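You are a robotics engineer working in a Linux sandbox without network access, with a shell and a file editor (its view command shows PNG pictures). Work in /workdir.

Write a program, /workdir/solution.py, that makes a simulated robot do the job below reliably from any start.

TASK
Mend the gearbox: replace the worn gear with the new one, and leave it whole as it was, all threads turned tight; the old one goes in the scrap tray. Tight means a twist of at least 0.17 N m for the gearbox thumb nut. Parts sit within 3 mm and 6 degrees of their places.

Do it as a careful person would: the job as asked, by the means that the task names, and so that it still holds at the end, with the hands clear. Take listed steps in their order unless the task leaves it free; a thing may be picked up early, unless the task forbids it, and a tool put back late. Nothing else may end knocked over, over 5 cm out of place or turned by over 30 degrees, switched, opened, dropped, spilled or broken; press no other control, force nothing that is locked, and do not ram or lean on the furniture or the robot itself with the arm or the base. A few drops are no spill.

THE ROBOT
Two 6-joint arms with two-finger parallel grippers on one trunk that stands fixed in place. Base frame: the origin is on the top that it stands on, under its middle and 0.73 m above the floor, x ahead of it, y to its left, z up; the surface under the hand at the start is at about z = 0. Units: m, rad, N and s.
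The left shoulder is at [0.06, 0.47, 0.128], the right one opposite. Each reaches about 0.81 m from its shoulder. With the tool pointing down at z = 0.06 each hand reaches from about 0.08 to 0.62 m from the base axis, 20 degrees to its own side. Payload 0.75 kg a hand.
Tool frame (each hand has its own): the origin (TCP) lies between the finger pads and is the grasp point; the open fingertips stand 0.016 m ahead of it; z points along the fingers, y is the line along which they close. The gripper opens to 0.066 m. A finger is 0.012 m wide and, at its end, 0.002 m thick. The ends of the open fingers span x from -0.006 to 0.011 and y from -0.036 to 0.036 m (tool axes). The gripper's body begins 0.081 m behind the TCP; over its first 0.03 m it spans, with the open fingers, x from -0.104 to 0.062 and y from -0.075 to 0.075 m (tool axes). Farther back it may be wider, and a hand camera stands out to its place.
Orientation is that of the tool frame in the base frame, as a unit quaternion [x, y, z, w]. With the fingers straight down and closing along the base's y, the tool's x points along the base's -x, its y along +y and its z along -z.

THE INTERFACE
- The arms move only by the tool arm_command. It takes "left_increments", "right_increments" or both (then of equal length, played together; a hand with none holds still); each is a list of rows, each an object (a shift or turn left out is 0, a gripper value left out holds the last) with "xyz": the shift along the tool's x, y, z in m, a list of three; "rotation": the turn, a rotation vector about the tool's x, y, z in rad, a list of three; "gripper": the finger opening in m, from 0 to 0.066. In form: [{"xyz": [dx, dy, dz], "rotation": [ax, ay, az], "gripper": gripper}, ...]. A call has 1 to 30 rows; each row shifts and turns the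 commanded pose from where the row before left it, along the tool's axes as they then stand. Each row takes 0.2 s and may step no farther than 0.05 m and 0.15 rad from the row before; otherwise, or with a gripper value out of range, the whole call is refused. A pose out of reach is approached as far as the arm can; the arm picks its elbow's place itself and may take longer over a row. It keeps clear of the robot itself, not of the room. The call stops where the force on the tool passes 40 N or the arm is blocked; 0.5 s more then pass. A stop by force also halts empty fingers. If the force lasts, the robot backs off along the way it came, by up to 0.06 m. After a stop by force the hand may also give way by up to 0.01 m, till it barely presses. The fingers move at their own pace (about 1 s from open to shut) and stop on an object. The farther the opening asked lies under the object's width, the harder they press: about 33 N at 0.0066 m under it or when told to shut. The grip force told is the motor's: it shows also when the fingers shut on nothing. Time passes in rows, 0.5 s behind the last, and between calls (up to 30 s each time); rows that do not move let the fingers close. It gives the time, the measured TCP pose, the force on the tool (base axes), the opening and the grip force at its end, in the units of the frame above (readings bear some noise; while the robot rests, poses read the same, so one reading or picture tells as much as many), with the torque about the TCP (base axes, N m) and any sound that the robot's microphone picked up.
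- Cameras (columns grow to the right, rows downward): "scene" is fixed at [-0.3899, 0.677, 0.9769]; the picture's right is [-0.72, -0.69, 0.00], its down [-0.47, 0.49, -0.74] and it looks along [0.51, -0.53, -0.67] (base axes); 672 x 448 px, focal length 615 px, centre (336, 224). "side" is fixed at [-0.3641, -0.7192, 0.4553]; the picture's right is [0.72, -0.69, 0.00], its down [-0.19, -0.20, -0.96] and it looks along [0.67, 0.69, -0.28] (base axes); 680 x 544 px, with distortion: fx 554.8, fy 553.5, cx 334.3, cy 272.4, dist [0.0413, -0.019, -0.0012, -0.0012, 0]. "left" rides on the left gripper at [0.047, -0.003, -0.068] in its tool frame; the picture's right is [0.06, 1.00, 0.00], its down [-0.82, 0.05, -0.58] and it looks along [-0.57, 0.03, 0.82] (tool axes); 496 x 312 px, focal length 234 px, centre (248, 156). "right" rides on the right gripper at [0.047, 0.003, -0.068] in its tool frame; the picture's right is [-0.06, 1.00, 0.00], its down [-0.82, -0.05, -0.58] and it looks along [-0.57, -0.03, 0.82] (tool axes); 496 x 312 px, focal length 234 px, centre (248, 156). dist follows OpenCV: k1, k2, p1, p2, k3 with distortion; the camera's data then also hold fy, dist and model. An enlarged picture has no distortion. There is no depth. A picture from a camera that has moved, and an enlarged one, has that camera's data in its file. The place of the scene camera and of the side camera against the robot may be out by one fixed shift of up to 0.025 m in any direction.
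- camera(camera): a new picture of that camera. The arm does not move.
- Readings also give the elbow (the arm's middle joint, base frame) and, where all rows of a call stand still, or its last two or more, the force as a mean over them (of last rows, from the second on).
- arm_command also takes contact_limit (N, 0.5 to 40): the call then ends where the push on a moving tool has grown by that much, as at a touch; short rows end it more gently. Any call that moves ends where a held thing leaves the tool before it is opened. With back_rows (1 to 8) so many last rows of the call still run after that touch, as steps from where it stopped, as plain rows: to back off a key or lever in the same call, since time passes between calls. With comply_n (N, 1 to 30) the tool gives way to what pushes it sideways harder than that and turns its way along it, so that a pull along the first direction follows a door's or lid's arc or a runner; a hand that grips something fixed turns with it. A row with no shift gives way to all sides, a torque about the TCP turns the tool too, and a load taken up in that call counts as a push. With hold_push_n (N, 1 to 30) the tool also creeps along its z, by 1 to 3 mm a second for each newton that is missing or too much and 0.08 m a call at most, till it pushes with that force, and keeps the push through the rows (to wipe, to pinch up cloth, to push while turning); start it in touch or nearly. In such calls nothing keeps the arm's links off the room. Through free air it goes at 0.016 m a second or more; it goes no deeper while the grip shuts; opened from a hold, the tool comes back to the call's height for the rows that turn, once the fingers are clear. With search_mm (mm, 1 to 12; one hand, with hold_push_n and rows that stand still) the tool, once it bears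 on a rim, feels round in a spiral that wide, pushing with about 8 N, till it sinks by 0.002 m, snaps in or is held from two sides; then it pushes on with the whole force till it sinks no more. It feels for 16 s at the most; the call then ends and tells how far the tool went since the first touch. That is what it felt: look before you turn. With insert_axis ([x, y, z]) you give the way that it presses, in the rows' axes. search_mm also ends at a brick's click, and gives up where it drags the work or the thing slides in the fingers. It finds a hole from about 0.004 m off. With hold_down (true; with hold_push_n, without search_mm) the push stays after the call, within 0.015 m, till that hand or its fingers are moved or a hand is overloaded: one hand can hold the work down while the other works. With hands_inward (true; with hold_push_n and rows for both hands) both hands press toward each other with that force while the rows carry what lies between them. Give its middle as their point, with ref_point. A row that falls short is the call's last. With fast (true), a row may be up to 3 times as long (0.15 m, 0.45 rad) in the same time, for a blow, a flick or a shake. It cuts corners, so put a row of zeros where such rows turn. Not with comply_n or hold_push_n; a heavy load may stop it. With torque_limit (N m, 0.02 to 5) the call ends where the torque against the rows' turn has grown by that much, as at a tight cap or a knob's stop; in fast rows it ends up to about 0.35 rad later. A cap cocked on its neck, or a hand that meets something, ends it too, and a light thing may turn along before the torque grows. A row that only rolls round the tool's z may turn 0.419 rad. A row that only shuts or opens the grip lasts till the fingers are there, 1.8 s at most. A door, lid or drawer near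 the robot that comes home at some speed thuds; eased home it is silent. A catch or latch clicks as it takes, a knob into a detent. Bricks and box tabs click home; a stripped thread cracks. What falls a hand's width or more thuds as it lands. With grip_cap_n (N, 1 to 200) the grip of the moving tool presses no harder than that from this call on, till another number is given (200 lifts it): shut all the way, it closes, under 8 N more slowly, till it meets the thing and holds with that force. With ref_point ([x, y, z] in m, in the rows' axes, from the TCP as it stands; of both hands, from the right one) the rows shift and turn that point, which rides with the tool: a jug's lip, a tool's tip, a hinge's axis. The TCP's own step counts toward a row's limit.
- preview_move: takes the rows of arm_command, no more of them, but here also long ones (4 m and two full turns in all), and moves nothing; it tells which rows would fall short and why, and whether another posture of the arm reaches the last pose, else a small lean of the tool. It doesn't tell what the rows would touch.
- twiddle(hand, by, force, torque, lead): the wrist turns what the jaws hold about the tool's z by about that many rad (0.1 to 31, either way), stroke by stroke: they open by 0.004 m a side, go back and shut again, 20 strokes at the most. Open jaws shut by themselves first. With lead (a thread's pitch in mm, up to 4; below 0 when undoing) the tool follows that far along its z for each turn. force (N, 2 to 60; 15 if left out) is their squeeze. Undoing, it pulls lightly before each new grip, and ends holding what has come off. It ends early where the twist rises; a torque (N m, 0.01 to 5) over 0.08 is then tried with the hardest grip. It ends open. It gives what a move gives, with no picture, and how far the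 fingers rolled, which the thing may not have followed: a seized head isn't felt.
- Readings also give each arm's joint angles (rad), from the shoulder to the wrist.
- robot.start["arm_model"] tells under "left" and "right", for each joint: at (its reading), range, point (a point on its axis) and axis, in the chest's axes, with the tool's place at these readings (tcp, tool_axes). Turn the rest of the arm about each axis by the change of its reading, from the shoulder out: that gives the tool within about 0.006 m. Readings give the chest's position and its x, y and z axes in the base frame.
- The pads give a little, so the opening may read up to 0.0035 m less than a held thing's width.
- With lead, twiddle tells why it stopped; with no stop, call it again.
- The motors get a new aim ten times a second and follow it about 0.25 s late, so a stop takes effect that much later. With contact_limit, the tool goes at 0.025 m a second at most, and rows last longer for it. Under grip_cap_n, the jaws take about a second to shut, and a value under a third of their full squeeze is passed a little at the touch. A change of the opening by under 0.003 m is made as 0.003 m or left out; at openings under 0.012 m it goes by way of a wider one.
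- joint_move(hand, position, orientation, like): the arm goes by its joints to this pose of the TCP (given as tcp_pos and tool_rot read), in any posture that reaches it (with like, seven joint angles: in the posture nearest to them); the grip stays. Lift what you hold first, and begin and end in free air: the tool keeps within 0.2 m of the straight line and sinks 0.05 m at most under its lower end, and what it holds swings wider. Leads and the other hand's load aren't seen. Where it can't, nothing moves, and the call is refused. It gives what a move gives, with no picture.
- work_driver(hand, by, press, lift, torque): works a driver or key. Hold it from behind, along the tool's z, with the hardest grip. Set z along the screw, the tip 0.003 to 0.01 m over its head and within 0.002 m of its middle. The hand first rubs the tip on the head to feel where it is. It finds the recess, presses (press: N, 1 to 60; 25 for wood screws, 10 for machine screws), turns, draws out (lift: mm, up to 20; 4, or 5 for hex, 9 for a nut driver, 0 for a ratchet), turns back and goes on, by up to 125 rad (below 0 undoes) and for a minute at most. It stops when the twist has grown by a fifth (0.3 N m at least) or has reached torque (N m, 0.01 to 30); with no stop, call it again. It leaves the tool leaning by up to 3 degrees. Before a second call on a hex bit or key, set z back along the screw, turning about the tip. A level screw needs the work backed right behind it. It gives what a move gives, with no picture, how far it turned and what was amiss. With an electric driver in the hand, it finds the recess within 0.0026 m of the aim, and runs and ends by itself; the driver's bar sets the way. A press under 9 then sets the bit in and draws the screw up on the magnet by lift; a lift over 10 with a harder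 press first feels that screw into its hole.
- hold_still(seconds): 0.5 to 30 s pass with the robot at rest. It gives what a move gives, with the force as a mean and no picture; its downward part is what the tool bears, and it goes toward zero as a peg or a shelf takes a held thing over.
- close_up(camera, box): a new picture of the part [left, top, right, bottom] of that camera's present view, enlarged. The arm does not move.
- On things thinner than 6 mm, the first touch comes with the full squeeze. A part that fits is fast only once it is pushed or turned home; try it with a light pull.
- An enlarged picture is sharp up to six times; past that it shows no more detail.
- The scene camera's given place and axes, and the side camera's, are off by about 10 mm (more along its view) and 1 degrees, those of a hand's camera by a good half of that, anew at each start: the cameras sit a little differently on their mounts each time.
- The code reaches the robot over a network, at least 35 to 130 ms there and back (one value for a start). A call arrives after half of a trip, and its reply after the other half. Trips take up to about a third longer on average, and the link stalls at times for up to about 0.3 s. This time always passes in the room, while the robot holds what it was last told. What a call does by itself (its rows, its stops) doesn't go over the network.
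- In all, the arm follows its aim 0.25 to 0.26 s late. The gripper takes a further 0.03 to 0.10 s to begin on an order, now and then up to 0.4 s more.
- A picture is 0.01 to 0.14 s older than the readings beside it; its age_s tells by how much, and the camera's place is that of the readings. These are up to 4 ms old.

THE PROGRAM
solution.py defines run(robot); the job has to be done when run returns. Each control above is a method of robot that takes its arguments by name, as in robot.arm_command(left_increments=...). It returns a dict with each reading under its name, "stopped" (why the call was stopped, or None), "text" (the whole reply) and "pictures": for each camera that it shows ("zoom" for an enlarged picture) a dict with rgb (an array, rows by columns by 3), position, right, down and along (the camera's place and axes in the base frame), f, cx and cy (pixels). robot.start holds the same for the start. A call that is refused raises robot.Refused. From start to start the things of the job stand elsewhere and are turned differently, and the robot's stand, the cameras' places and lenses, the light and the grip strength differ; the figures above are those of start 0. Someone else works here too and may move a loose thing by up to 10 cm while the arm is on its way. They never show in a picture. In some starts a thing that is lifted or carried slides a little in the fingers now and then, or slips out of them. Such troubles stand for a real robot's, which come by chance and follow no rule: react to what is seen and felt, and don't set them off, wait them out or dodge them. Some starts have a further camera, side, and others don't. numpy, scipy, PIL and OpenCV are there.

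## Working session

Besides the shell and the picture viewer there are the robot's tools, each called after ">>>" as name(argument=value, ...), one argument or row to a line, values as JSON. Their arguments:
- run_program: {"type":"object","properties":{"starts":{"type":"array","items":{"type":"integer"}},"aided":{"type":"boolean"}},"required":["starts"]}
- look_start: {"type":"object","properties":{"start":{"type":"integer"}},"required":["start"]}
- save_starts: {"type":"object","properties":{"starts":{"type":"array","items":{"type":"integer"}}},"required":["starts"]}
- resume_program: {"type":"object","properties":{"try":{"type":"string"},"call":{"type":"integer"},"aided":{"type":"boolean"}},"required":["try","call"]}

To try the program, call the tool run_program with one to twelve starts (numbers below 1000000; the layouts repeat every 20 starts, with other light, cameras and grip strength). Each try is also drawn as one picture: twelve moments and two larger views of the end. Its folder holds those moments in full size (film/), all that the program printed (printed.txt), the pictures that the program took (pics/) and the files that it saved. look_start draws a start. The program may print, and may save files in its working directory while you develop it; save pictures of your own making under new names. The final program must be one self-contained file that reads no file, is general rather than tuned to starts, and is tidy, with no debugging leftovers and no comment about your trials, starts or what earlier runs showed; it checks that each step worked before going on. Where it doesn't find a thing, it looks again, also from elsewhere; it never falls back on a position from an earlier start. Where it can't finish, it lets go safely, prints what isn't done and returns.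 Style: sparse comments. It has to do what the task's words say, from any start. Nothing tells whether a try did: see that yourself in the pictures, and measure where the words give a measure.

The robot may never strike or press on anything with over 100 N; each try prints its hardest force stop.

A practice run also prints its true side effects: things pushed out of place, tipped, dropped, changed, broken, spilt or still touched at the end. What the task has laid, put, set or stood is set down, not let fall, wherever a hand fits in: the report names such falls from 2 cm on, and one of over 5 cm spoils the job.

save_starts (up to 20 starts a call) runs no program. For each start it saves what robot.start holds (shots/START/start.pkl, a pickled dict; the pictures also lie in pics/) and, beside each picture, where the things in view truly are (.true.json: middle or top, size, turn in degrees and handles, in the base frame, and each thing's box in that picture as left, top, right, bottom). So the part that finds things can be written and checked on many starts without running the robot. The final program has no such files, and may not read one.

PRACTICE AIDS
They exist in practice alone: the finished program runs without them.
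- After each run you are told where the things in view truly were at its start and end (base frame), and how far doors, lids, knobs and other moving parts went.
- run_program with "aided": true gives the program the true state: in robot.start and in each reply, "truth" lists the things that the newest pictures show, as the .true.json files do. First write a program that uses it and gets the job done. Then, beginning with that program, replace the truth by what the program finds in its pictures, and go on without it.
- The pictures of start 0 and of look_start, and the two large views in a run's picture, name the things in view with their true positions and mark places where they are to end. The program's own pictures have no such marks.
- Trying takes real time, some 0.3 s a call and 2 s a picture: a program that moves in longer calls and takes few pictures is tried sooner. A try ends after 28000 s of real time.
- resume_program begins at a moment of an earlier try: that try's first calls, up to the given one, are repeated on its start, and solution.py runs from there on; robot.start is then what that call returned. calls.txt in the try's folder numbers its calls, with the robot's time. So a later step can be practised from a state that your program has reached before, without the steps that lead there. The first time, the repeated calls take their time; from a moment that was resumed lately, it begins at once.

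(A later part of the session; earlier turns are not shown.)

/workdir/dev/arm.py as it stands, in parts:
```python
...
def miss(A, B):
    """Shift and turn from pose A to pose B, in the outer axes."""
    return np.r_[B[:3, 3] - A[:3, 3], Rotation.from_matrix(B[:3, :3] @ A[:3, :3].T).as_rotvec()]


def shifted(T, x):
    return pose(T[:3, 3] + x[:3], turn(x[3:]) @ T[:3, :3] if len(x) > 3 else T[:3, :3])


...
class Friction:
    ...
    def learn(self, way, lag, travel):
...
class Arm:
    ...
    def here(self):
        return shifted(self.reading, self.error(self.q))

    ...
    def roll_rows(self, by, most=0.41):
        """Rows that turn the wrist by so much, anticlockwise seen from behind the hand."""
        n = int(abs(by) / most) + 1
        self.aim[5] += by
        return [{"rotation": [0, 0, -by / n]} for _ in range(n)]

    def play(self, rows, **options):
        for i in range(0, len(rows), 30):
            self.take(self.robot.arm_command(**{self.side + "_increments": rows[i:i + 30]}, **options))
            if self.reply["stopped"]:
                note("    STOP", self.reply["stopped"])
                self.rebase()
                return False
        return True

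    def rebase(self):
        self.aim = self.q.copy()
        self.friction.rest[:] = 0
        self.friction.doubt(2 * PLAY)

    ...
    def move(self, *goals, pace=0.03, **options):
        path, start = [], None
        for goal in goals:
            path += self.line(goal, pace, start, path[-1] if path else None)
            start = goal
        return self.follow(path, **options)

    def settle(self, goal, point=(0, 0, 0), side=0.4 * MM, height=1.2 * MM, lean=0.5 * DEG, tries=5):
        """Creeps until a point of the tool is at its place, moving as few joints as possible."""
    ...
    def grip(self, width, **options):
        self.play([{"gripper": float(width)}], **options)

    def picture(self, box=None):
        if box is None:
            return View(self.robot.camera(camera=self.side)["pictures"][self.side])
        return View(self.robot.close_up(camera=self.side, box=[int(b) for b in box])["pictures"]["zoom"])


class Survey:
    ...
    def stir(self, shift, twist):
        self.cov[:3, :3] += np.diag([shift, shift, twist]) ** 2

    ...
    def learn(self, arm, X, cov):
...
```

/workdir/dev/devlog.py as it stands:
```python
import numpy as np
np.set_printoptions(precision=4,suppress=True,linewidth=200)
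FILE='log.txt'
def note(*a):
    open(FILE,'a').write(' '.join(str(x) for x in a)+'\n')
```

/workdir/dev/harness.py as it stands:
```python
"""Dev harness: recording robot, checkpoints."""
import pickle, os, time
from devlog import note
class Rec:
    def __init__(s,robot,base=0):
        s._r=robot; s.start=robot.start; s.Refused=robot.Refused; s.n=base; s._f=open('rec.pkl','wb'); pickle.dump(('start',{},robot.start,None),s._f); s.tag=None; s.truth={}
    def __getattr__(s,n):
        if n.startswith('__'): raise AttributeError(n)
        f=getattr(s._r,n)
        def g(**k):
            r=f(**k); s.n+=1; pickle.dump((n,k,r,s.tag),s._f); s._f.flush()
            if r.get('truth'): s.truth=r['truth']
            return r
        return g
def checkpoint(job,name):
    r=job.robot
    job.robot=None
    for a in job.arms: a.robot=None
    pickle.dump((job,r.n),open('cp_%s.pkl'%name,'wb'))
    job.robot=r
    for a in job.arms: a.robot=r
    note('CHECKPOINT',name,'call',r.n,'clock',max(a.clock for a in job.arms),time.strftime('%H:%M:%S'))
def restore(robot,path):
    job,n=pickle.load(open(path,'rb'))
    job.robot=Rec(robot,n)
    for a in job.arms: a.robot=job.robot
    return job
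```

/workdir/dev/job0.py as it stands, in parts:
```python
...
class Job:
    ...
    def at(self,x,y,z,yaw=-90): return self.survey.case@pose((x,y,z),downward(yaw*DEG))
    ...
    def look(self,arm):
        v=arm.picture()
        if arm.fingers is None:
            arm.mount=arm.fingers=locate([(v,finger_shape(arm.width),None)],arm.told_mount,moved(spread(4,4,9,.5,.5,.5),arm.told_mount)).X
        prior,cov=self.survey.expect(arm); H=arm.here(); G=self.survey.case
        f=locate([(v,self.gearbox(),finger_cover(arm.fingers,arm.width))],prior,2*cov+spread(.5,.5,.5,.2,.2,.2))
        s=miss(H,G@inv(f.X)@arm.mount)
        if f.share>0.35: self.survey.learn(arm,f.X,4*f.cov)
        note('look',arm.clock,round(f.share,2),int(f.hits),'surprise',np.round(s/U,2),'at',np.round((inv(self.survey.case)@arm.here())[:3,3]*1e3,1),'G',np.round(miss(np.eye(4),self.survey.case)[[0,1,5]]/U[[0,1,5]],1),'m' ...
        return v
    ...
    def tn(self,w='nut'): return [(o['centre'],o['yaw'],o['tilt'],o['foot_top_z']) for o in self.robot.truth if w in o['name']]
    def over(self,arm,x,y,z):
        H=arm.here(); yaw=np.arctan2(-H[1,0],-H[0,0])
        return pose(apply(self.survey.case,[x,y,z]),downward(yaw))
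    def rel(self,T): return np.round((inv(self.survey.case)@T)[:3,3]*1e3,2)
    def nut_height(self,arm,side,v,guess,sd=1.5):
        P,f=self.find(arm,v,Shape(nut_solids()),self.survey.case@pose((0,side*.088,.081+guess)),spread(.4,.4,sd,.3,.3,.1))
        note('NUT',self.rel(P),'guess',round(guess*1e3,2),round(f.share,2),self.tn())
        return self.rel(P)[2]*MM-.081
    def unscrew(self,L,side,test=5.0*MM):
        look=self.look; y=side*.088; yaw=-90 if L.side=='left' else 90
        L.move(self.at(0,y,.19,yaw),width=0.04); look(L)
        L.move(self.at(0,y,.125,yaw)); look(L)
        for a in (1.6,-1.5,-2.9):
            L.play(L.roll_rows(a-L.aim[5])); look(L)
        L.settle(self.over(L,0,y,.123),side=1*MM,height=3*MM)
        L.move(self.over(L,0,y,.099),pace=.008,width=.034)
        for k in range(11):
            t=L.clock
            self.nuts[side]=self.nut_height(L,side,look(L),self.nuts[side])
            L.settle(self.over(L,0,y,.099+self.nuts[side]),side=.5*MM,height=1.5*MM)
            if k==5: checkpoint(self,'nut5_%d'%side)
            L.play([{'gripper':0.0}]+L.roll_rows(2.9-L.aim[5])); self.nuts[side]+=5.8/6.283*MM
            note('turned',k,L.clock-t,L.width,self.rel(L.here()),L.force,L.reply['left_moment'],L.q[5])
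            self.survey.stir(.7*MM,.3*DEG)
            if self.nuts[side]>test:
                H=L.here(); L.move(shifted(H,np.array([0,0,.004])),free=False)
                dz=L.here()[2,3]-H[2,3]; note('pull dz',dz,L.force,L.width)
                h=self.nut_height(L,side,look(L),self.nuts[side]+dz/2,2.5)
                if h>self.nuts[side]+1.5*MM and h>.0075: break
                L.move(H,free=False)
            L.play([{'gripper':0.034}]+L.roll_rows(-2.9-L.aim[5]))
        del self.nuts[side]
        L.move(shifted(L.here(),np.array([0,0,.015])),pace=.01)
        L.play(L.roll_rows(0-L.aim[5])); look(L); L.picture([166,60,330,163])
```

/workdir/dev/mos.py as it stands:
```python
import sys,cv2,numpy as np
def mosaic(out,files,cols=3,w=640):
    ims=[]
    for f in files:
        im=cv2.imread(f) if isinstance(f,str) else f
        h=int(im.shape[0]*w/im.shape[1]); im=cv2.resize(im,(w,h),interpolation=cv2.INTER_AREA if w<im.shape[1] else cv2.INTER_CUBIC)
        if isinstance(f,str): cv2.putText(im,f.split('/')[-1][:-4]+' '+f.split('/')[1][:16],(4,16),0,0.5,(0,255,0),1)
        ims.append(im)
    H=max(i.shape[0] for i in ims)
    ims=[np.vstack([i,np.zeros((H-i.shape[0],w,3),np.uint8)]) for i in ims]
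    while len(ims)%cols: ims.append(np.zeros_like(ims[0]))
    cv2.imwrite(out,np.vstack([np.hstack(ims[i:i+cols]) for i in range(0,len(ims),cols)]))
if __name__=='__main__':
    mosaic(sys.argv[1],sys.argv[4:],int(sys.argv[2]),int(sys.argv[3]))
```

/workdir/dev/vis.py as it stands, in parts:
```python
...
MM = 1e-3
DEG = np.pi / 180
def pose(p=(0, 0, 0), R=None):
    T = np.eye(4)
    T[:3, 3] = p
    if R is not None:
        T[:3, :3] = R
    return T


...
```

```bash
cd /workdir && python3 - <<'E'
s=open('dev/job0.py').read()
a=s.index('    def unscrew(')
s=s[:a]+'''    def settle(self,arm,goal,**k):
        arm.settle(goal,**k); e=miss(arm.here(),goal)
        assert np.abs(e/U).max()<3,('unsettled',e/U)
    def unscrew(self,L,side):
        look=self.look; y=side*.088; yaw=-90 if L.side=='left' else 90
        L.move(self.at(0,y,.19,yaw),width=0.04); look(L)
        L.move(self.at(0,y,.125,yaw)); look(L)
        for a in (1.2,-2.9):
            L.play(L.roll_rows(a-L.aim[5])); look(L)
            assert abs(L.q[5]-a)<.1
        self.settle(L,self.over(L,0,y,.123),side=1*MM,height=3*MM)
        L.move(self.over(L,0,y,.100),pace=.008,width=.034)
        for k in range(7):
            if k%2==0: self.nuts[side]=self.nut_height(L,side,look(L),self.nuts[side])
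            self.settle(L,self.over(L,0,y,.100+self.nuts[side]),side=.6*MM,height=2*MM)
            L.play([{'gripper':0.0}]+L.roll_rows(2.9-L.aim[5])); self.nuts[side]+=5.8/6.283*MM
            note('turned',k,L.clock,L.width,self.rel(L.here()),L.force,L.reply['left_moment'],L.q[5])
            self.survey.stir(.7*MM,.3*DEG)
            if k<6: L.play([{'gripper':0.034}]+L.roll_rows(-2.9-L.aim[5]))
        H=L.here(); L.move(shifted(H,np.array([0,0,.004])),free=False)
        dz=L.here()[2,3]-H[2,3]; note('pull dz',dz,L.force,L.width)
        h=self.nut_height(L,side,look(L),self.nuts[side]+dz/2,2.5)
        assert h>.0075
        del self.nuts[side]
        L.move(shifted(L.here(),np.array([0,0,.012])),pace=.01)
        L.play(L.roll_rows(0-L.aim[5])); look(L)
'''
s=s.replace("        if f.share>0.35: self.survey.learn(arm,f.X,4*f.cov)","        if f.share>0.35 and f.hits>15: self.survey.learn(arm,f.X,4*f.cov)")
open('dev/job0.py','w').write(s)
s=open('dev/arm.py').read()
s=s.replace('''                self.rebase()
                return False''','''                self.rebase()
                assert options, "stopped"
                return False''')
open('dev/arm.py','w').write(s)
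E
cat > solution.py <<'E'
import sys,os,time
sys.path.insert(0,'/workdir/dev')
from job0 import *
def run(robot):
    robot=Rec(robot)
    T={o['name']:o for o in robot.start['truth']}
    J=Job(robot,pose(T['middle gear']['centre'][:2]+[0])); L,R=J.arms; at=J.at; look=J.look
    # new gear pictures first
    g=(.073,-.243)
    R.move(at(*g,.10,90),width=.066); R.picture(); R.picture([166,30,330,133])
    R.move(at(*g,.05,90)); R.picture(); R.picture([166,50,330,153]); note(J.tn('new'))
    R.move(at(*g,.05,20)); R.picture(); R.picture([166,50,330,153])
    R.move(at(*g,.17,20))
    J.unscrew(R,-1)
    R.move(at(.09,-.13,.125,90),at(.09,-.13,.04,90))
    R.move(at(.09,-.13,.027,90),pace=.006)
    R.grip(.04); R.move(at(.09,-.13,.15,90),at(.1,-.35,.22,60))
    J.unscrew(L,1)
    L.move(at(.09,.17,.125),at(.09,.17,.04))
    L.move(at(.09,.17,.027),pace=.006)
    L.grip(.04); L.move(at(.09,.17,.14),at(0,.018,.14),width=.045); look(L)
    checkpoint(J,'nutsdown')
    L.move(at(0,.018,.11)); look(L); L.picture([150,30,346,153])
    J.settle(L,at(0,.018,.11),side=.6*MM,height=3*MM); L.move(at(0,.018,.086),pace=.008); look(L); J.settle(L,at(0,.018,.086),height=1.5*MM)
    L.grip(0); note('bridge',L.width); look(L)
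    L.move(at(0,.018,.106),pace=.004); J.bridge=False; look(L); note(J.tn('bridge'),L.force)
    assert J.tn('bridge')[0][2]<3
    L.move(at(0,.018,.12)); look(L)
    L.move(at(.14,.018,.12),at(.14,.018,.04)); L.picture()
    L.move(at(.14,.018,.022),pace=.006); L.picture(); note(J.tn('bridge'))
    L.grip(.045); L.move(at(.14,.018,.06)); L.picture(); L.move(at(.14,.018,.14)); look(L); note(J.tn('bridge'))
    checkpoint(J,'bridgedown')
    for y,yaw in ((.036,-90),(0,-170),(.036,-10),(0,-90)):
        L.move(at(0,y,.118,yaw),width=.066); look(L); L.picture([150,60,346,183])
    J.settle(L,at(0,0,.118),side=.6*MM,height=3*MM)
    L.move(at(0,0,.078),pace=.008,width=.034); look(L); J.settle(L,at(0,0,.078),height=1*MM)
    L.grip(0); note('red',L.width); look(L); L.picture([150,60,346,183])
    L.move(at(0,0,.12),pace=.005); J.gears.discard(0); look(L); L.picture([150,60,346,183]); note(J.tn('gear'),L.force)
    checkpoint(J,'redup')
    for dx,dyaw in ((0,0),(0,5),(1,0),(0,14),(2,0)):
        note('TRIAL',dx,dyaw)
        L.move(at(dx*MM,0,.117,-90+dyaw),pace=.008); look(L); J.settle(L,at(dx*MM,0,.117,-90+dyaw),height=1*MM)
        for z in (.112,.107,.097,.089,.084,.079,.075):
            L.move(at(dx*MM,0,z,-90+dyaw),pace=.004,free=False)
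            note('  down',z,J.rel(L.here()),L.force,L.reply['left_moment'])
            if L.here()[2,3]-z>.006: break
        J.survey.stir(1*MM,.5*DEG); look(L); note(J.tn('gear'))
        L.move(at(0,0,.118,-90+dyaw),pace=.005,free=False)
    checkpoint(J,'trials')
E
```

```text
(no output)
```

>>> run_program(
  starts=[4],
  aided=true,
)

```text
start 4: the program ran to its end; ended at 355 s after 221 calls; force stops 0; side effects: gb idler is still touched; picture: runs/011_start4/film.png
truly, at the start (base frame, m): output gear middle [0.175, -0.001, 0.048], turned -90.0 degrees; new gear middle [0.248, -0.208, 0.014], turned 92.0 degrees; middle gear middle [0.175, 0.035, 0.058], turned -90.0 degrees; bearing bridge middle [0.175, 0.035, 0.077], turned -90.0 degrees; gearbox thumb nut middle [0.175, 0.123, 0.089], turned -90.0 degrees; gearbox thumb nut middle [0.175, -0.053, 0.089], turned -90.0 degrees; worn gear middle [0.175, 0.071, 0.053], turned -90.0 degrees; scrap top [0.175, 0.213, 0.013], turned -90.0 degrees; dust cloth middle [0.351, 0.424, 0.001], its own corners [[0.218, 0.56, 0.002], [0.214, 0.3, 0.001], [0.477, 0.293, 0.001], [0.48, 0.553, 0.002]], 100% lying open; scrap tray middle [0.175, 0.213, 0.02], turned -90.0 degrees
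truly, at the end (base frame, m): output gear middle [0.175, -0.002, 0.048], turned -90.0 degrees; new gear middle [0.248, -0.208, 0.014], turned 92.0 degrees; middle gear middle [0.176, 0.033, 0.099], turned -90.0 degrees; bearing bridge middle [0.316, 0.034, 0.013], turned -90.0 degrees; gearbox thumb nut middle [0.265, 0.203, 0.018], turned -128.0 degrees; gearbox thumb nut middle [0.264, -0.101, 0.018], turned -88.0 degrees; worn gear middle [0.175, 0.07, 0.053], turned -90.0 degrees; scrap top [0.175, 0.212, 0.013], turned -90.0 degrees; gearbox case middle [0.2, 0.034, 0.049], turned -90.0 degrees; gearbox board middle [0.21, 0.034, 0.005], turned -90.0 degrees; scrap tray middle [0.175, 0.212, 0.02], turned -90.0 degrees; gearbox leaflet middle [0.488, 0.035, 0.133], turned -91.0 degrees; dust cloth middle [0.351, 0.424, 0.001], its own corners [[0.218, 0.56, 0.002], [0.214, 0.3, 0.001], [0.477, 0.293, 0.001], [0.48, 0.553, 0.002]], 100% lying open
```

```bash
cd /workdir; grep -v -E "went|settle" runs/011*/log.txt | cut -c1-300
```

```text
[([0.248, -0.208, 0.014], 92.0, 14, [0.0, 0.029])]
look 14.7 0.81 338 surprise [-0.4   4.52 -1.5  -0.32 -2.11  5.22] at [ -0.4 -84.  186. ] G [177.2  31.7  -2.2] m [ 0.09 -0.01 -0.   -0.04 -0.01  0.  ]
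look 18.0 0.81 317 surprise [ 0.19 -0.22 -0.67  0.15  0.09  0.45] at [  0.1 -86.8 124.1] G [177.7  31.5  -2.2] m [ 0.09 -0.02 -0.   -0.03 -0.    0.  ]
look 19.8 0.81 139 surprise [-0.62  0.04 -0.47 -0.5  -0.04  0.24] at [  0.7 -87.7 123.6] G [177.8  32.   -2.2] m [ 0.8  -0.03 -0.    0.17  0.11  0.  ]
look 23.0 0.83 73 surprise [-0.38  0.35  0.42  0.09 -0.8  -0.01] at [  0.5 -87.6 122.9] G [178.   32.   -2.2] m [ 0.75  0.06  0.    0.4   0.12 -0.  ]
look 25.1 0.84 57 surprise [-0.44 -0.08  0.33  0.04 -0.17  0.04] at [  0.1 -87.9 100.3] G [178.   31.9  -2.2] m [ 0.75  0.12  0.    0.45  0.11 -0.  ]
NUT [  0.03 -87.43  81.58] guess 0.0 0.43 [([0.175, 0.123, 0.089], -90.0, 0, [0.081, 0.098]), ([0.175, -0.053, 0.089], -90.0, 0, [0.081, 0.098])]
turned 0 29.8 0.0223 [  0.37 -87.87 101.2 ] [-0.8  0.6  2.2] [-0.03, -0.02, 0.01] 2.8821416877646504
turned 1 40.0 0.0221 [  0.17 -87.78 101.09] [0.1 2.4 3.9] [-0.01, -0.03, -0.01] 2.8766385803821684
look 44.0 0.83 56 surprise [-0.23 -0.11  0.2  -0.02 -0.12 -0.06] at [  0.3 -88.  101.3] G [178.1  32.   -2.2] m [ 0.75  0.13  0.    0.46  0.11 -0.  ]
NUT [ -0.03 -87.27  83.7 ] guess 2.43 0.47 [([0.175, 0.123, 0.089], -90.0, 0, [0.081, 0.098]), ([0.175, -0.053, 0.091], -150.0, 0, [0.083, 0.1])]
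turned 2 48.4 0.0225 [ -0.06 -88.12 102.08] [-0.6 -1.2  2.9] [0.0, -0.01, -0.01] 2.878026848220254
turned 3 60.0 0.023 [  0.05 -88.21 104.57] [0.1 0.  6.4] [-0.03, -0.03, -0.01] 2.881544550228993
look 64.0 0.81 56 surprise [-0.01  0.53  0.2  -0.25 -0.03  0.01] at [ -0.2 -87.7 104.2] G [178.1  31.9  -2.2] m [ 0.73  0.13  0.    0.46  0.12 -0.  ]
NUT [ -0.03 -87.24  85.52] guess 4.55 0.49 [([0.175, 0.123, 0.089], -90.0, 0, [0.081, 0.098]), ([0.175, -0.053, 0.093], 152.0, 0, [0.085, 0.102])]
turned 4 68.4 0.0228 [  0.13 -87.74 104.93] [-0.3 -0.7  4.4] [0.01, -0.01, 0.02] 2.8806512100249932
turned 5 81.0 0.0221 [ -0.23 -88.65 104.33] [-0.1  1.3  3.4] [0.01, 0.02, -0.05] 2.876465530916355
look 85.0 0.82 57 surprise [ 0.12  0.39 -0.02  0.06 -0.04 -0.06] at [  0.4 -88.  104.3] G [177.9  31.5  -2.2] m [ 0.74  0.14  0.    0.47  0.12 -0.  ]
NUT [ -0.07 -87.43  87.45] guess 6.37 0.51 [([0.175, 0.123, 0.089], -90.0, 0, [0.081, 0.098]), ([0.175, -0.053, 0.095], 97.0, 0, [0.086, 0.103])]
turned 6 90.5 0.0223 [  0.11 -88.39 105.82] [-0.4  1.8  0.6] [-0.01, -0.01, -0.02] 2.8822288594444534
pull dz 0.0018035492527468389 [ 1.3  1.2 -0.1] 0.0223
look 91.7 0.78 69 surprise [ 0.05  0.69  0.06 -0.12 -0.19  0.12] at [ -0.1 -88.5 107.6] G [178.   31.3  -2.3] m [ 0.75  0.16  0.    0.47  0.11 -0.  ]
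NUT [  0.12 -87.9   89.05] guess 8.27 0.58 [([0.175, 0.122, 0.089], -90.0, 0, [0.081, 0.098]), ([0.175, -0.054, 0.097], 68.0, 0, [0.089, 0.106])]
look 95.7 0.79 240 surprise [-0.17 -0.11 -0.49 -0.07  0.27 -0.28] at [ -0.1 -89.6 115.3] G [177.9  31.3  -2.1] m [ 0.75  0.15  0.    0.51  0.05 -0.  ]
look 110.1 0.71 282 surprise [ 9.15 -7.16 -1.33  0.53 -3.69 -3.5 ] at [ 11.1  82.  182. ] G [173.3  34.4  -0.7] m [ 0.4  -0.06 -0.    0.08 -0.02 -0.  ]
look 113.2 0.66 271 surprise [ 0.22  0.96 -0.69  0.04  0.33 -0.44] at [  1.   87.8 125.9] G [173.4  34.7  -0.7] m [ 0.36 -0.09  0.    0.06 -0.01 -0.  ]
look 115.5 0.85 165 surprise [ 1.04 -0.27 -0.38  0.49  0.24 -0.11] at [  1.6  88.6 125.2] G [173.2  34.6  -0.6] m [0.72 0.4  0.   0.37 0.12 0.  ]
look 118.7 0.8 94 surprise [-0.45 -0.15 -0.2   0.24  0.36 -0.14] at [  0.8  88.8 124.8] G [173.2  34.6  -0.7] m [ 0.84  0.35 -0.    0.42  0.16  0.  ]
look 124.3 0.81 90 surprise [-0.13 -0.29  0.17  0.29  0.19 -0.27] at [ -1.1  88.1 100.7] G [173.3  34.6  -0.7] m [0.82 0.35 0.   0.43 0.18 0.  ]
NUT [ 0.13 88.06 80.67] guess 0.0 0.47 [([0.175, 0.122, 0.089], -90.0, 0, [0.081, 0.098]), ([0.264, -0.101, 0.018], -88.0, 0, [0.009, 0.026])]
turned 0 132.7 0.0228 [ -0.22  88.03 100.48] [-1.4  4.2 -0.6] [-0.13, 0.21, -0.01] 2.9004141698880037
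turned 1 143.1 0.023 [ -0.52  87.61 101.08] [ 0.4 -0.3  1.7] [0.14, 0.2, -0.05] 2.9079960542912895
look 147.1 0.79 88 surprise [ 0.16  0.   -0.17  0.31  0.06 -0.36] at [  0.4  87.6 101.1] G [173.4  34.5  -0.6] m [0.81 0.35 0.   0.42 0.2  0.  ]
NUT [ 0.19 87.92 82.87] guess 1.52 0.43 [([0.175, 0.122, 0.091], -149.0, 0, [0.083, 0.1]), ([0.264, -0.101, 0.018], -88.0, 0, [0.009, 0.026])]
turned 2 151.4 0.023 [ -0.2   87.47 101.32] [0.5 3.  0.1] [-0.06, 0.19, -0.01] 2.8941819399393647
turned 3 160.6 0.0228 [ -0.    88.18 102.12] [-1.   1.2  1.5] [0.07, 0.13, -0.05] 2.8885872802298813
look 164.5 0.8 91 surprise [-0.17 -0.57  0.17  0.36  0.16 -0.24] at [  0.2  87.5 102.2] G [173.8  34.7  -0.5] m [0.79 0.35 0.   0.42 0.22 0.  ]
NUT [ 0.17 87.83 84.63] guess 3.72 0.47 [([0.175, 0.122, 0.093], 154.0, 0, [0.085, 0.102]), ([0.264, -0.101, 0.018], -88.0, 0, [0.009, 0.026])]
turned 4 169.2 0.0221 [ -0.28  87.05 103.09] [-0.3 -1.   0.5] [0.2, -0.05, -0.02] 2.898348388813085
turned 5 178.5 0.0219 [ -0.48  88.05 103.89] [ 0.7 -1.8  3. ] [0.02, 0.06, -0.06] 2.8971903969929835
look 182.5 0.79 89 surprise [ 0.29 -0.16 -0.06  0.28 -0.06 -0.31] at [  0.3  88.  104.1] G [173.7  34.7  -0.4] m [0.78 0.34 0.   0.41 0.23 0.  ]
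NUT [ 0.21 87.74 86.51] guess 5.48 0.43 [([0.175, 0.122, 0.095], 97.0, 0, [0.086, 0.103]), ([0.264, -0.101, 0.018], -88.0, 0, [0.009, 0.026])]
turned 6 187.0 0.0225 [  0.01  87.95 104.57] [ 0.2 -0.8 -0.6] [0.12, 0.06, -0.02] 2.896023834452969
pull dz 0.0024980236688734586 [-0.4  0.8 -1.9] 0.0225
look 188.1 0.84 69 surprise [ 0.12  0.6  -0.23  0.28 -0.04  0.01] at [ -0.2  88.8 106.9] G [173.6  34.4  -0.4] m [0.78 0.32 0.   0.41 0.24 0.  ]
NUT [-0.15 88.81 89.25] guess 7.68 0.54 [([0.175, 0.123, 0.098], 68.0, 1, [0.089, 0.107]), ([0.264, -0.101, 0.018], -88.0, 0, [0.009, 0.026])]
look 192.1 0.64 146 surprise [ 0.32 -0.32 -0.2  -0.09 -0.28  0.34] at [ -0.5  88.4 118. ] G [173.6  34.5  -0.5] m [ 0.84  0.26 -0.    0.45  0.26  0.  ]
look 202.0 0.78 214 surprise [-1.93 -0.22  0.36 -0.16 -0.33  0.36] at [ -2.2  19.  137.4] G [173.4  34.3   0.3] m [ 0.84  0.29 -0.    0.47  0.26  0.  ]
CHECKPOINT nutsdown call 101 clock 202.0 10:37:00
look 204.0 0.75 200 surprise [ 0.23 -0.29  0.01 -0.04  0.1  -0.16] at [  0.1  17.3 110.2] G [173.5  34.3   0.2] m [ 0.85  0.28 -0.    0.47  0.26  0.  ]
look 210.1 0.75 179 surprise [-0.23 -0.17 -0.18 -0.01  0.25 -0.2 ] at [ 1.6 18.3 84.5] G [173.7  34.3   0.2] m [ 0.85  0.28 -0.    0.47  0.26  0.  ]
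bridge 0.0271
look 216.4 0.73 139 surprise [-0.09  0.22 -0.05  0.02 -0.22 -0.03] at [ 0.2 18.1 85.1] G [173.7  34.3   0.2] m [ 0.85  0.28 -0.    0.47  0.26  0.  ]
look 219.5 0.33 53 surprise [ 0.09  0.15 -0.   -0.12 -0.03  0.04] at [ -0.5  17.3 105.6] G [173.7  34.3   0.2] m [ 0.85  0.28 -0.    0.47  0.26  0.  ]
[([0.174, 0.033, 0.098], -90.0, 0, [0.093, 0.102])] [ 0.8 -3.8 -1.9]
look 221.1 0.31 50 surprise [ 0.04  0.14 -0.43 -0.01  0.04  0.07] at [  0.   17.6 119.2] G [173.7  34.3   0.2] m [ 0.85  0.28 -0.    0.47  0.26  0.  ]
[([0.316, 0.035, 0.016], -90.0, 1, [0.011, 0.021])]
look 231.1 0.81 31 surprise [0.44 0.24 0.21 0.3  0.14 0.52] at [138.9  16.9 141.8] G [173.8  34.3   0.2] m [ 0.85  0.28 -0.    0.47  0.26  0.  ]
[([0.316, 0.034, 0.013], -90.0, 0, [0.009, 0.017])]
CHECKPOINT bridgedown call 128 clock 231.1 10:37:51
look 233.5 0.62 146 surprise [-0.43  1.05 -0.25 -0.45 -0.51 -0.01] at [ -1.   37.3 117.8] G [173.8  34.5   0.2] m [ 0.85  0.28 -0.    0.46  0.26  0.  ]
look 237.7 0.65 168 surprise [-0.12 -0.01  1.07  0.08 -0.27  0.18] at [ -0.7  -0.6 118.4] G [173.8  34.6   0.2] m [ 0.86  0.28 -0.    0.46  0.25  0.  ]
look 245.0 0.55 151 surprise [ 1.12  0.71 -0.64 -0.21  0.74 -0.25] at [  0.8  36.8 118. ] G [173.8  34.5   0.3] m [ 0.95  0.26 -0.    0.46  0.17  0.  ]
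look 249.4 0.62 129 surprise [-0.71  0.04 -0.15 -0.11 -0.33 -0.05] at [ -0.2  -0.3 118.1] G [173.8  34.5   0.3] m [ 0.95  0.27 -0.    0.46  0.17  0.  ]
look 252.4 0.57 90 surprise [-0.17 -0.08 -0.08 -0.15  0.36 -0.16] at [-0.8  0.5 77.8] G [173.9  34.5   0.3] m [ 0.96  0.27 -0.    0.46  0.17  0.  ]
red 0.0145
look 256.4 0.52 67 surprise [ 0.28  0.24 -0.17 -0.15  0.08 -0.05] at [-0.4 -0.4 77.9] G [173.9  34.5   0.3] m [ 0.96  0.27 -0.    0.46  0.18  0.  ]
look 259.9 0.46 64 surprise [ 0.01  0.18 -0.13  0.1  -0.18  0.21] at [  0.4   1.1 117.3] G [174.   34.5   0.3] m [ 0.96  0.27 -0.    0.46  0.18  0.  ]
[([0.175, -0.002, 0.048], -90.0, 0, [0.043, 0.052]), ([0.248, -0.208, 0.014], 92.0, 14, [0.0, 0.029]), ([0.175, 0.036, 0.097], -90.0, 0, [0.082, 0.112]), ([0.265, 0.203, 0.018], -128.0, 0, [0.009, 0.026]), ([0.264, -0.101, 0.018], -88.0, 0, [0.009, 0.026]), ([0.175, 0.07, 0.053], -90.0, 0, [0.043, 0
CHECKPOINT redup call 150 clock 259.9 10:38:44
TRIAL 0 0
look 261.6 0.44 61 surprise [-0.13 -0.04 -0.1  -0.07 -0.05 -0.1 ] at [ -0.2   0.7 117.3] G [174.   34.5   0.3] m [ 0.96  0.27 -0.    0.46  0.18  0.  ]
  down 0.112 [ -0.29   0.03 112.33] [ 0.9 -3.8  0.9] [0.17, 0.13, 0.0]
  down 0.107 [ -0.01   0.03 105.94] [ 0.4 -0.9 -0.9] [-0.01, 0.03, -0.01]
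  down 0.097 [ 0.26  0.03 95.35] [ 0.3 -2.4 -0.1] [0.07, 0.06, -0.02]
  down 0.089 [ 0.12  0.04 87.75] [-0.3  2.7 -3.5] [-0.28, -0.16, 0.0]
  down 0.084 [ 0.11  0.24 83.75] [-1.1  4.3 -3. ] [-0.28, -0.13, 0.01]
  down 0.079 [ 0.08  0.05 78.15] [-0.5  1.4 -2.4] [-0.16, -0.05, 0.0]
  down 0.075 [ 0.46 -0.56 77.56] [-1.   0.2  1.7] [0.0, -0.01, 0.02]
look 273.9 0.49 63 surprise [-0.41  0.27  0.2  -0.08 -0.19 -0.1 ] at [ 0.2 -0.6 77.7] G [174.1  34.5   0.4] m [ 0.96  0.27 -0.    0.46  0.18  0.  ]
[([0.175, -0.002, 0.048], -90.0, 0, [0.043, 0.052]), ([0.248, -0.208, 0.014], 92.0, 14, [0.0, 0.029]), ([0.175, 0.034, 0.058], -90.0, 0, [0.043, 0.072]), ([0.265, 0.203, 0.018], -128.0, 0, [0.009, 0.026]), ([0.264, -0.101, 0.018], -88.0, 0, [0.009, 0.026]), ([0.175, 0.07, 0.053], -90.0, 0, [0.043, 0
TRIAL 0 5
look 278.6 0.55 60 surprise [ 0.36 -0.59  0.12  0.15  0.    0.41] at [  0.6   0.3 115. ] G [174.2  34.6   0.3] m [ 0.96  0.27 -0.    0.46  0.18  0.  ]
  down 0.112 [ -0.13  -0.16 112.27] [-1.4  5.1 -3.4] [-0.22, -0.1, -0.02]
  down 0.107 [ -0.16  -0.15 106.87] [-0.4  1.4 -1.6] [-0.04, 0.0, 0.03]
  down 0.097 [ 0.1  -0.65 95.57] [ 0.2  1.5 -2.8] [-0.14, -0.01, -0.01]
  down 0.089 [-0.33 -0.64 88.68] [ 0.7 -1.5 -0.6] [0.28, 0.0, -0.02]
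  down 0.084 [ 0.26  0.16 84.58] [-2.3  5.7 -3.2] [-0.16, -0.08, -0.03]
  down 0.079 [ 0.42 -0.45 79.2 ] [-0.9  3.  -1.1] [-0.05, 0.05, -0.01]
  down 0.075 [ 0.31 -0.74 78.19] [-0.4 -0.2  2.6] [0.22, 0.07, 0.0]
look 295.1 0.53 57 surprise [ 0.11 -0.12 -0.31  0.04  0.42 -0.01] at [ 0.2 -0.7 77.9] G [174.4  34.5   0.3] m [ 0.96  0.27 -0.    0.46  0.17  0.  ]
[([0.175, -0.002, 0.048], -90.0, 0, [0.043, 0.052]), ([0.248, -0.208, 0.014], 92.0, 14, [0.0, 0.029]), ([0.175, 0.034, 0.058], -85.0, 0, [0.043, 0.072]), ([0.265, 0.203, 0.018], -128.0, 0, [0.009, 0.026]), ([0.264, -0.101, 0.018], -88.0, 0, [0.009, 0.026]), ([0.175, 0.07, 0.053], -90.0, 0, [0.043, 0
TRIAL 1 0
look 299.8 0.47 65 surprise [ 0.09 -0.4   0.11  0.07 -0.16 -0.05] at [  0.7  -0.8 117.4] G [174.4  34.6   0.3] m [ 0.96  0.27 -0.    0.46  0.17  0.  ]
  down 0.112 [  0.58  -0.48 112.46] [-0.5  3.2 -3.3] [-0.15, 0.0, 0.02]
  down 0.107 [  0.56  -0.59 107.38] [-0.9 -0.3 -0.6] [0.07, 0.03, 0.01]
  down 0.097 [ 0.52 -0.38 96.89] [-0.9 -0.8 -1.5] [0.01, -0.03, -0.03]
  down 0.089 [ 0.47 -0.56 88.89] [ 0.2  0.9 -2. ] [-0.05, -0.01, -0.01]
  down 0.084 [ 0.46 -0.55 84.49] [-0.6 -0.8 -0.8] [0.09, 0.06, 0.0]
  down 0.079 [ 0.44 -0.55 79.5 ] [-1.1  2.2 -1.2] [-0.02, -0.01, 0.05]
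  down 0.075 [ 0.73 -1.05 77.89] [-1.1 -0.6  3.7] [0.17, -0.02, -0.01]
look 311.5 0.51 65 surprise [-0.2  -0.42 -0.02  0.04  0.29 -0.26] at [ 0.3 -1.2 77.9] G [174.7  34.7   0.4] m [ 0.96  0.27 -0.    0.46  0.17  0.  ]
[([0.175, -0.002, 0.048], -90.0, 0, [0.043, 0.052]), ([0.248, -0.208, 0.014], 92.0, 14, [0.0, 0.029]), ([0.175, 0.034, 0.058], -90.0, 0, [0.043, 0.072]), ([0.265, 0.203, 0.018], -128.0, 0, [0.009, 0.026]), ([0.264, -0.101, 0.018], -88.0, 0, [0.009, 0.026]), ([0.175, 0.07, 0.053], -90.0, 0, [0.043, 0
TRIAL 0 14
look 316.6 0.69 55 surprise [ 0.28  0.12  0.09  0.12 -0.07  0.03] at [  0.   -1.5 117.8] G [174.7  34.7   0.4] m [ 0.96  0.27 -0.    0.46  0.18  0.  ]
  down 0.112 [  0.41  -0.75 111.49] [-0.7  3.7 -2.9] [-0.19, -0.03, -0.02]
  down 0.107 [  0.6   -0.55 106.22] [-1.   2.2 -2.5] [-0.05, -0.01, -0.01]
  down 0.097 [-0.15 -0.92 96.29] [-0.5  2.1 -1.8] [0.01, 0.01, 0.04]
  down 0.089 [ 0.82 -0.52 88.01] [ 0.   2.4 -2.4] [-0.21, -0.04, 0.0]
  down 0.084 [ 0.79 -0.43 83.63] [-0.7  0.8 -0.8] [-0.03, 0.03, 0.01]
  down 0.079 [ 0.26 -0.9  79.4 ] [-0.1 -1.7 -0.9] [-0.01, 0.0, 0.01]
  down 0.075 [ 0.86 -0.62 78.02] [-0.7 -1.7  4.3] [0.29, 0.0, -0.02]
look 330.5 0.77 54 surprise [-0.34 -0.97 -0.4   0.26  0.   -0.11] at [ 0.5 -0.9 77.7] G [175.   34.8   0.5] m [ 0.96  0.27 -0.    0.46  0.18  0.  ]
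[([0.175, -0.002, 0.048], -90.0, 0, [0.043, 0.052]), ([0.248, -0.208, 0.014], 92.0, 14, [0.0, 0.029]), ([0.175, 0.034, 0.058], -76.0, 0, [0.043, 0.072]), ([0.265, 0.203, 0.018], -128.0, 0, [0.009, 0.026]), ([0.264, -0.101, 0.018], -88.0, 0, [0.009, 0.026]), ([0.175, 0.07, 0.053], -90.0, 0, [0.043, 0
TRIAL 2 0
look 335.5 0.44 53 surprise [ 0.26 -0.38  0.39  0.16 -0.09  0.35] at [  3.5  -0.9 117.2] G [175.   34.9   0.5] m [ 0.96  0.27 -0.    0.46  0.18  0.  ]
  down 0.112 [  1.43   0.31 113.69] [-1.5  0.7 -1.5] [0.18, 0.01, -0.01]
  down 0.107 [  0.67  -1.27 106.06] [ 0.  -6.3  1.8] [0.21, 0.11, 0.0]
  down 0.097 [ 0.54 -0.87 97.4 ] [-0.9  1.  -1.3] [-0.05, 0.0, 0.0]
  down 0.089 [ 0.4  -0.95 89.79] [-2.2  3.  -2. ] [-0.14, -0.03, 0.02]
  down 0.084 [ 0.37 -0.74 83.19] [-1.5 -1.2 -1.9] [-0.08, 0.0, 0.01]
  down 0.079 [ 0.74 -0.84 79.2 ] [-0.4 -0.7 -1.2] [0.03, 0.02, 0.01]
  down 0.075 [ 0.73 -0.95 77.6 ] [-2.5  2.7 -2.7] [-0.18, 0.02, 0.01]
look 352.0 0.53 67 surprise [-0.48  0.94  0.19 -0.26  0.02 -0.1 ] at [ 0.2 -0.7 77.7] G [175.3  34.8   0.5] m [ 0.96  0.27 -0.    0.47  0.18  0.  ]
[([0.175, -0.002, 0.048], -90.0, 0, [0.043, 0.052]), ([0.248, -0.208, 0.014], 92.0, 14, [0.0, 0.029]), ([0.175, 0.034, 0.058], -90.0, 0, [0.043, 0.072]), ([0.265, 0.203, 0.018], -128.0, 0, [0.009, 0.026]), ([0.264, -0.101, 0.018], -88.0, 0, [0.009, 0.026]), ([0.175, 0.07, 0.053], -90.0, 0, [0.043, 0
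CHECKPOINT trials call 221 clock 355.4 10:42:20
```

```bash
cd /workdir
grep -A1 -E "^look (295|330)" runs/011*/log.txt | cut -c1-700;  P=runs/011_start4/pics; ls $P/*zoom.png; python3 dev/mos.py view/m.png 3 640 $(ls $P/*zoom.png | head -12)
```

```text
look 295.1 0.53 57 surprise [ 0.11 -0.12 -0.31  0.04  0.42 -0.01] at [ 0.2 -0.7 77.9] G [174.4  34.5   0.3] m [ 0.96  0.27 -0.    0.46  0.17  0.  ]
[([0.175, -0.002, 0.048], -90.0, 0, [0.043, 0.052]), ([0.248, -0.208, 0.014], 92.0, 14, [0.0, 0.029]), ([0.175, 0.034, 0.058], -85.0, 0, [0.043, 0.072]), ([0.265, 0.203, 0.018], -128.0, 0, [0.009, 0.026]), ([0.264, -0.101, 0.018], -88.0, 0, [0.009, 0.026]), ([0.175, 0.07, 0.053], -90.0, 0, [0.043, 0.062]), ([0.2, 0.034, 0.049], -90.0, 0, [0.009, 0.088]), ([0.21, 0.034, 0.005], -90.0, 0, [0.0, 0.009]), ([0.488, 0.035, 0.133], -91.0, 0, [0.0, 0.265])]
--
look 330.5 0.77 54 surprise [-0.34 -0.97 -0.4   0.26  0.   -0.11] at [ 0.5 -0.9 77.7] G [175.   34.8   0.5] m [ 0.96  0.27 -0.    0.46  0.18  0.  ]
[([0.175, -0.002, 0.048], -90.0, 0, [0.043, 0.052]), ([0.248, -0.208, 0.014], 92.0, 14, [0.0, 0.029]), ([0.175, 0.034, 0.058], -76.0, 0, [0.043, 0.072]), ([0.265, 0.203, 0.018], -128.0, 0, [0.009, 0.026]), ([0.264, -0.101, 0.018], -88.0, 0, [0.009, 0.026]), ([0.175, 0.07, 0.053], -90.0, 0, [0.043, 0.062]), ([0.2, 0.034, 0.049], -90.0, 0, [0.009, 0.088]), ([0.21, 0.034, 0.005], -90.0, 0, [0.0, 0.009]), ([0.488, 0.035, 0.133], -91.0, 0, [0.0, 0.265])]
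runs/011_start4/pics/003_zoom.png
runs/011_start4/pics/007_zoom.png
runs/011_start4/pics/010_zoom.png
runs/011_start4/pics/132_zoom.png
runs/011_start4/pics/161_zoom.png
runs/011_start4/pics/164_zoom.png
runs/011_start4/pics/168_zoom.png
runs/011_start4/pics/171_zoom.png
runs/011_start4/pics/178_zoom.png
runs/011_start4/pics/182_zoom.png
```

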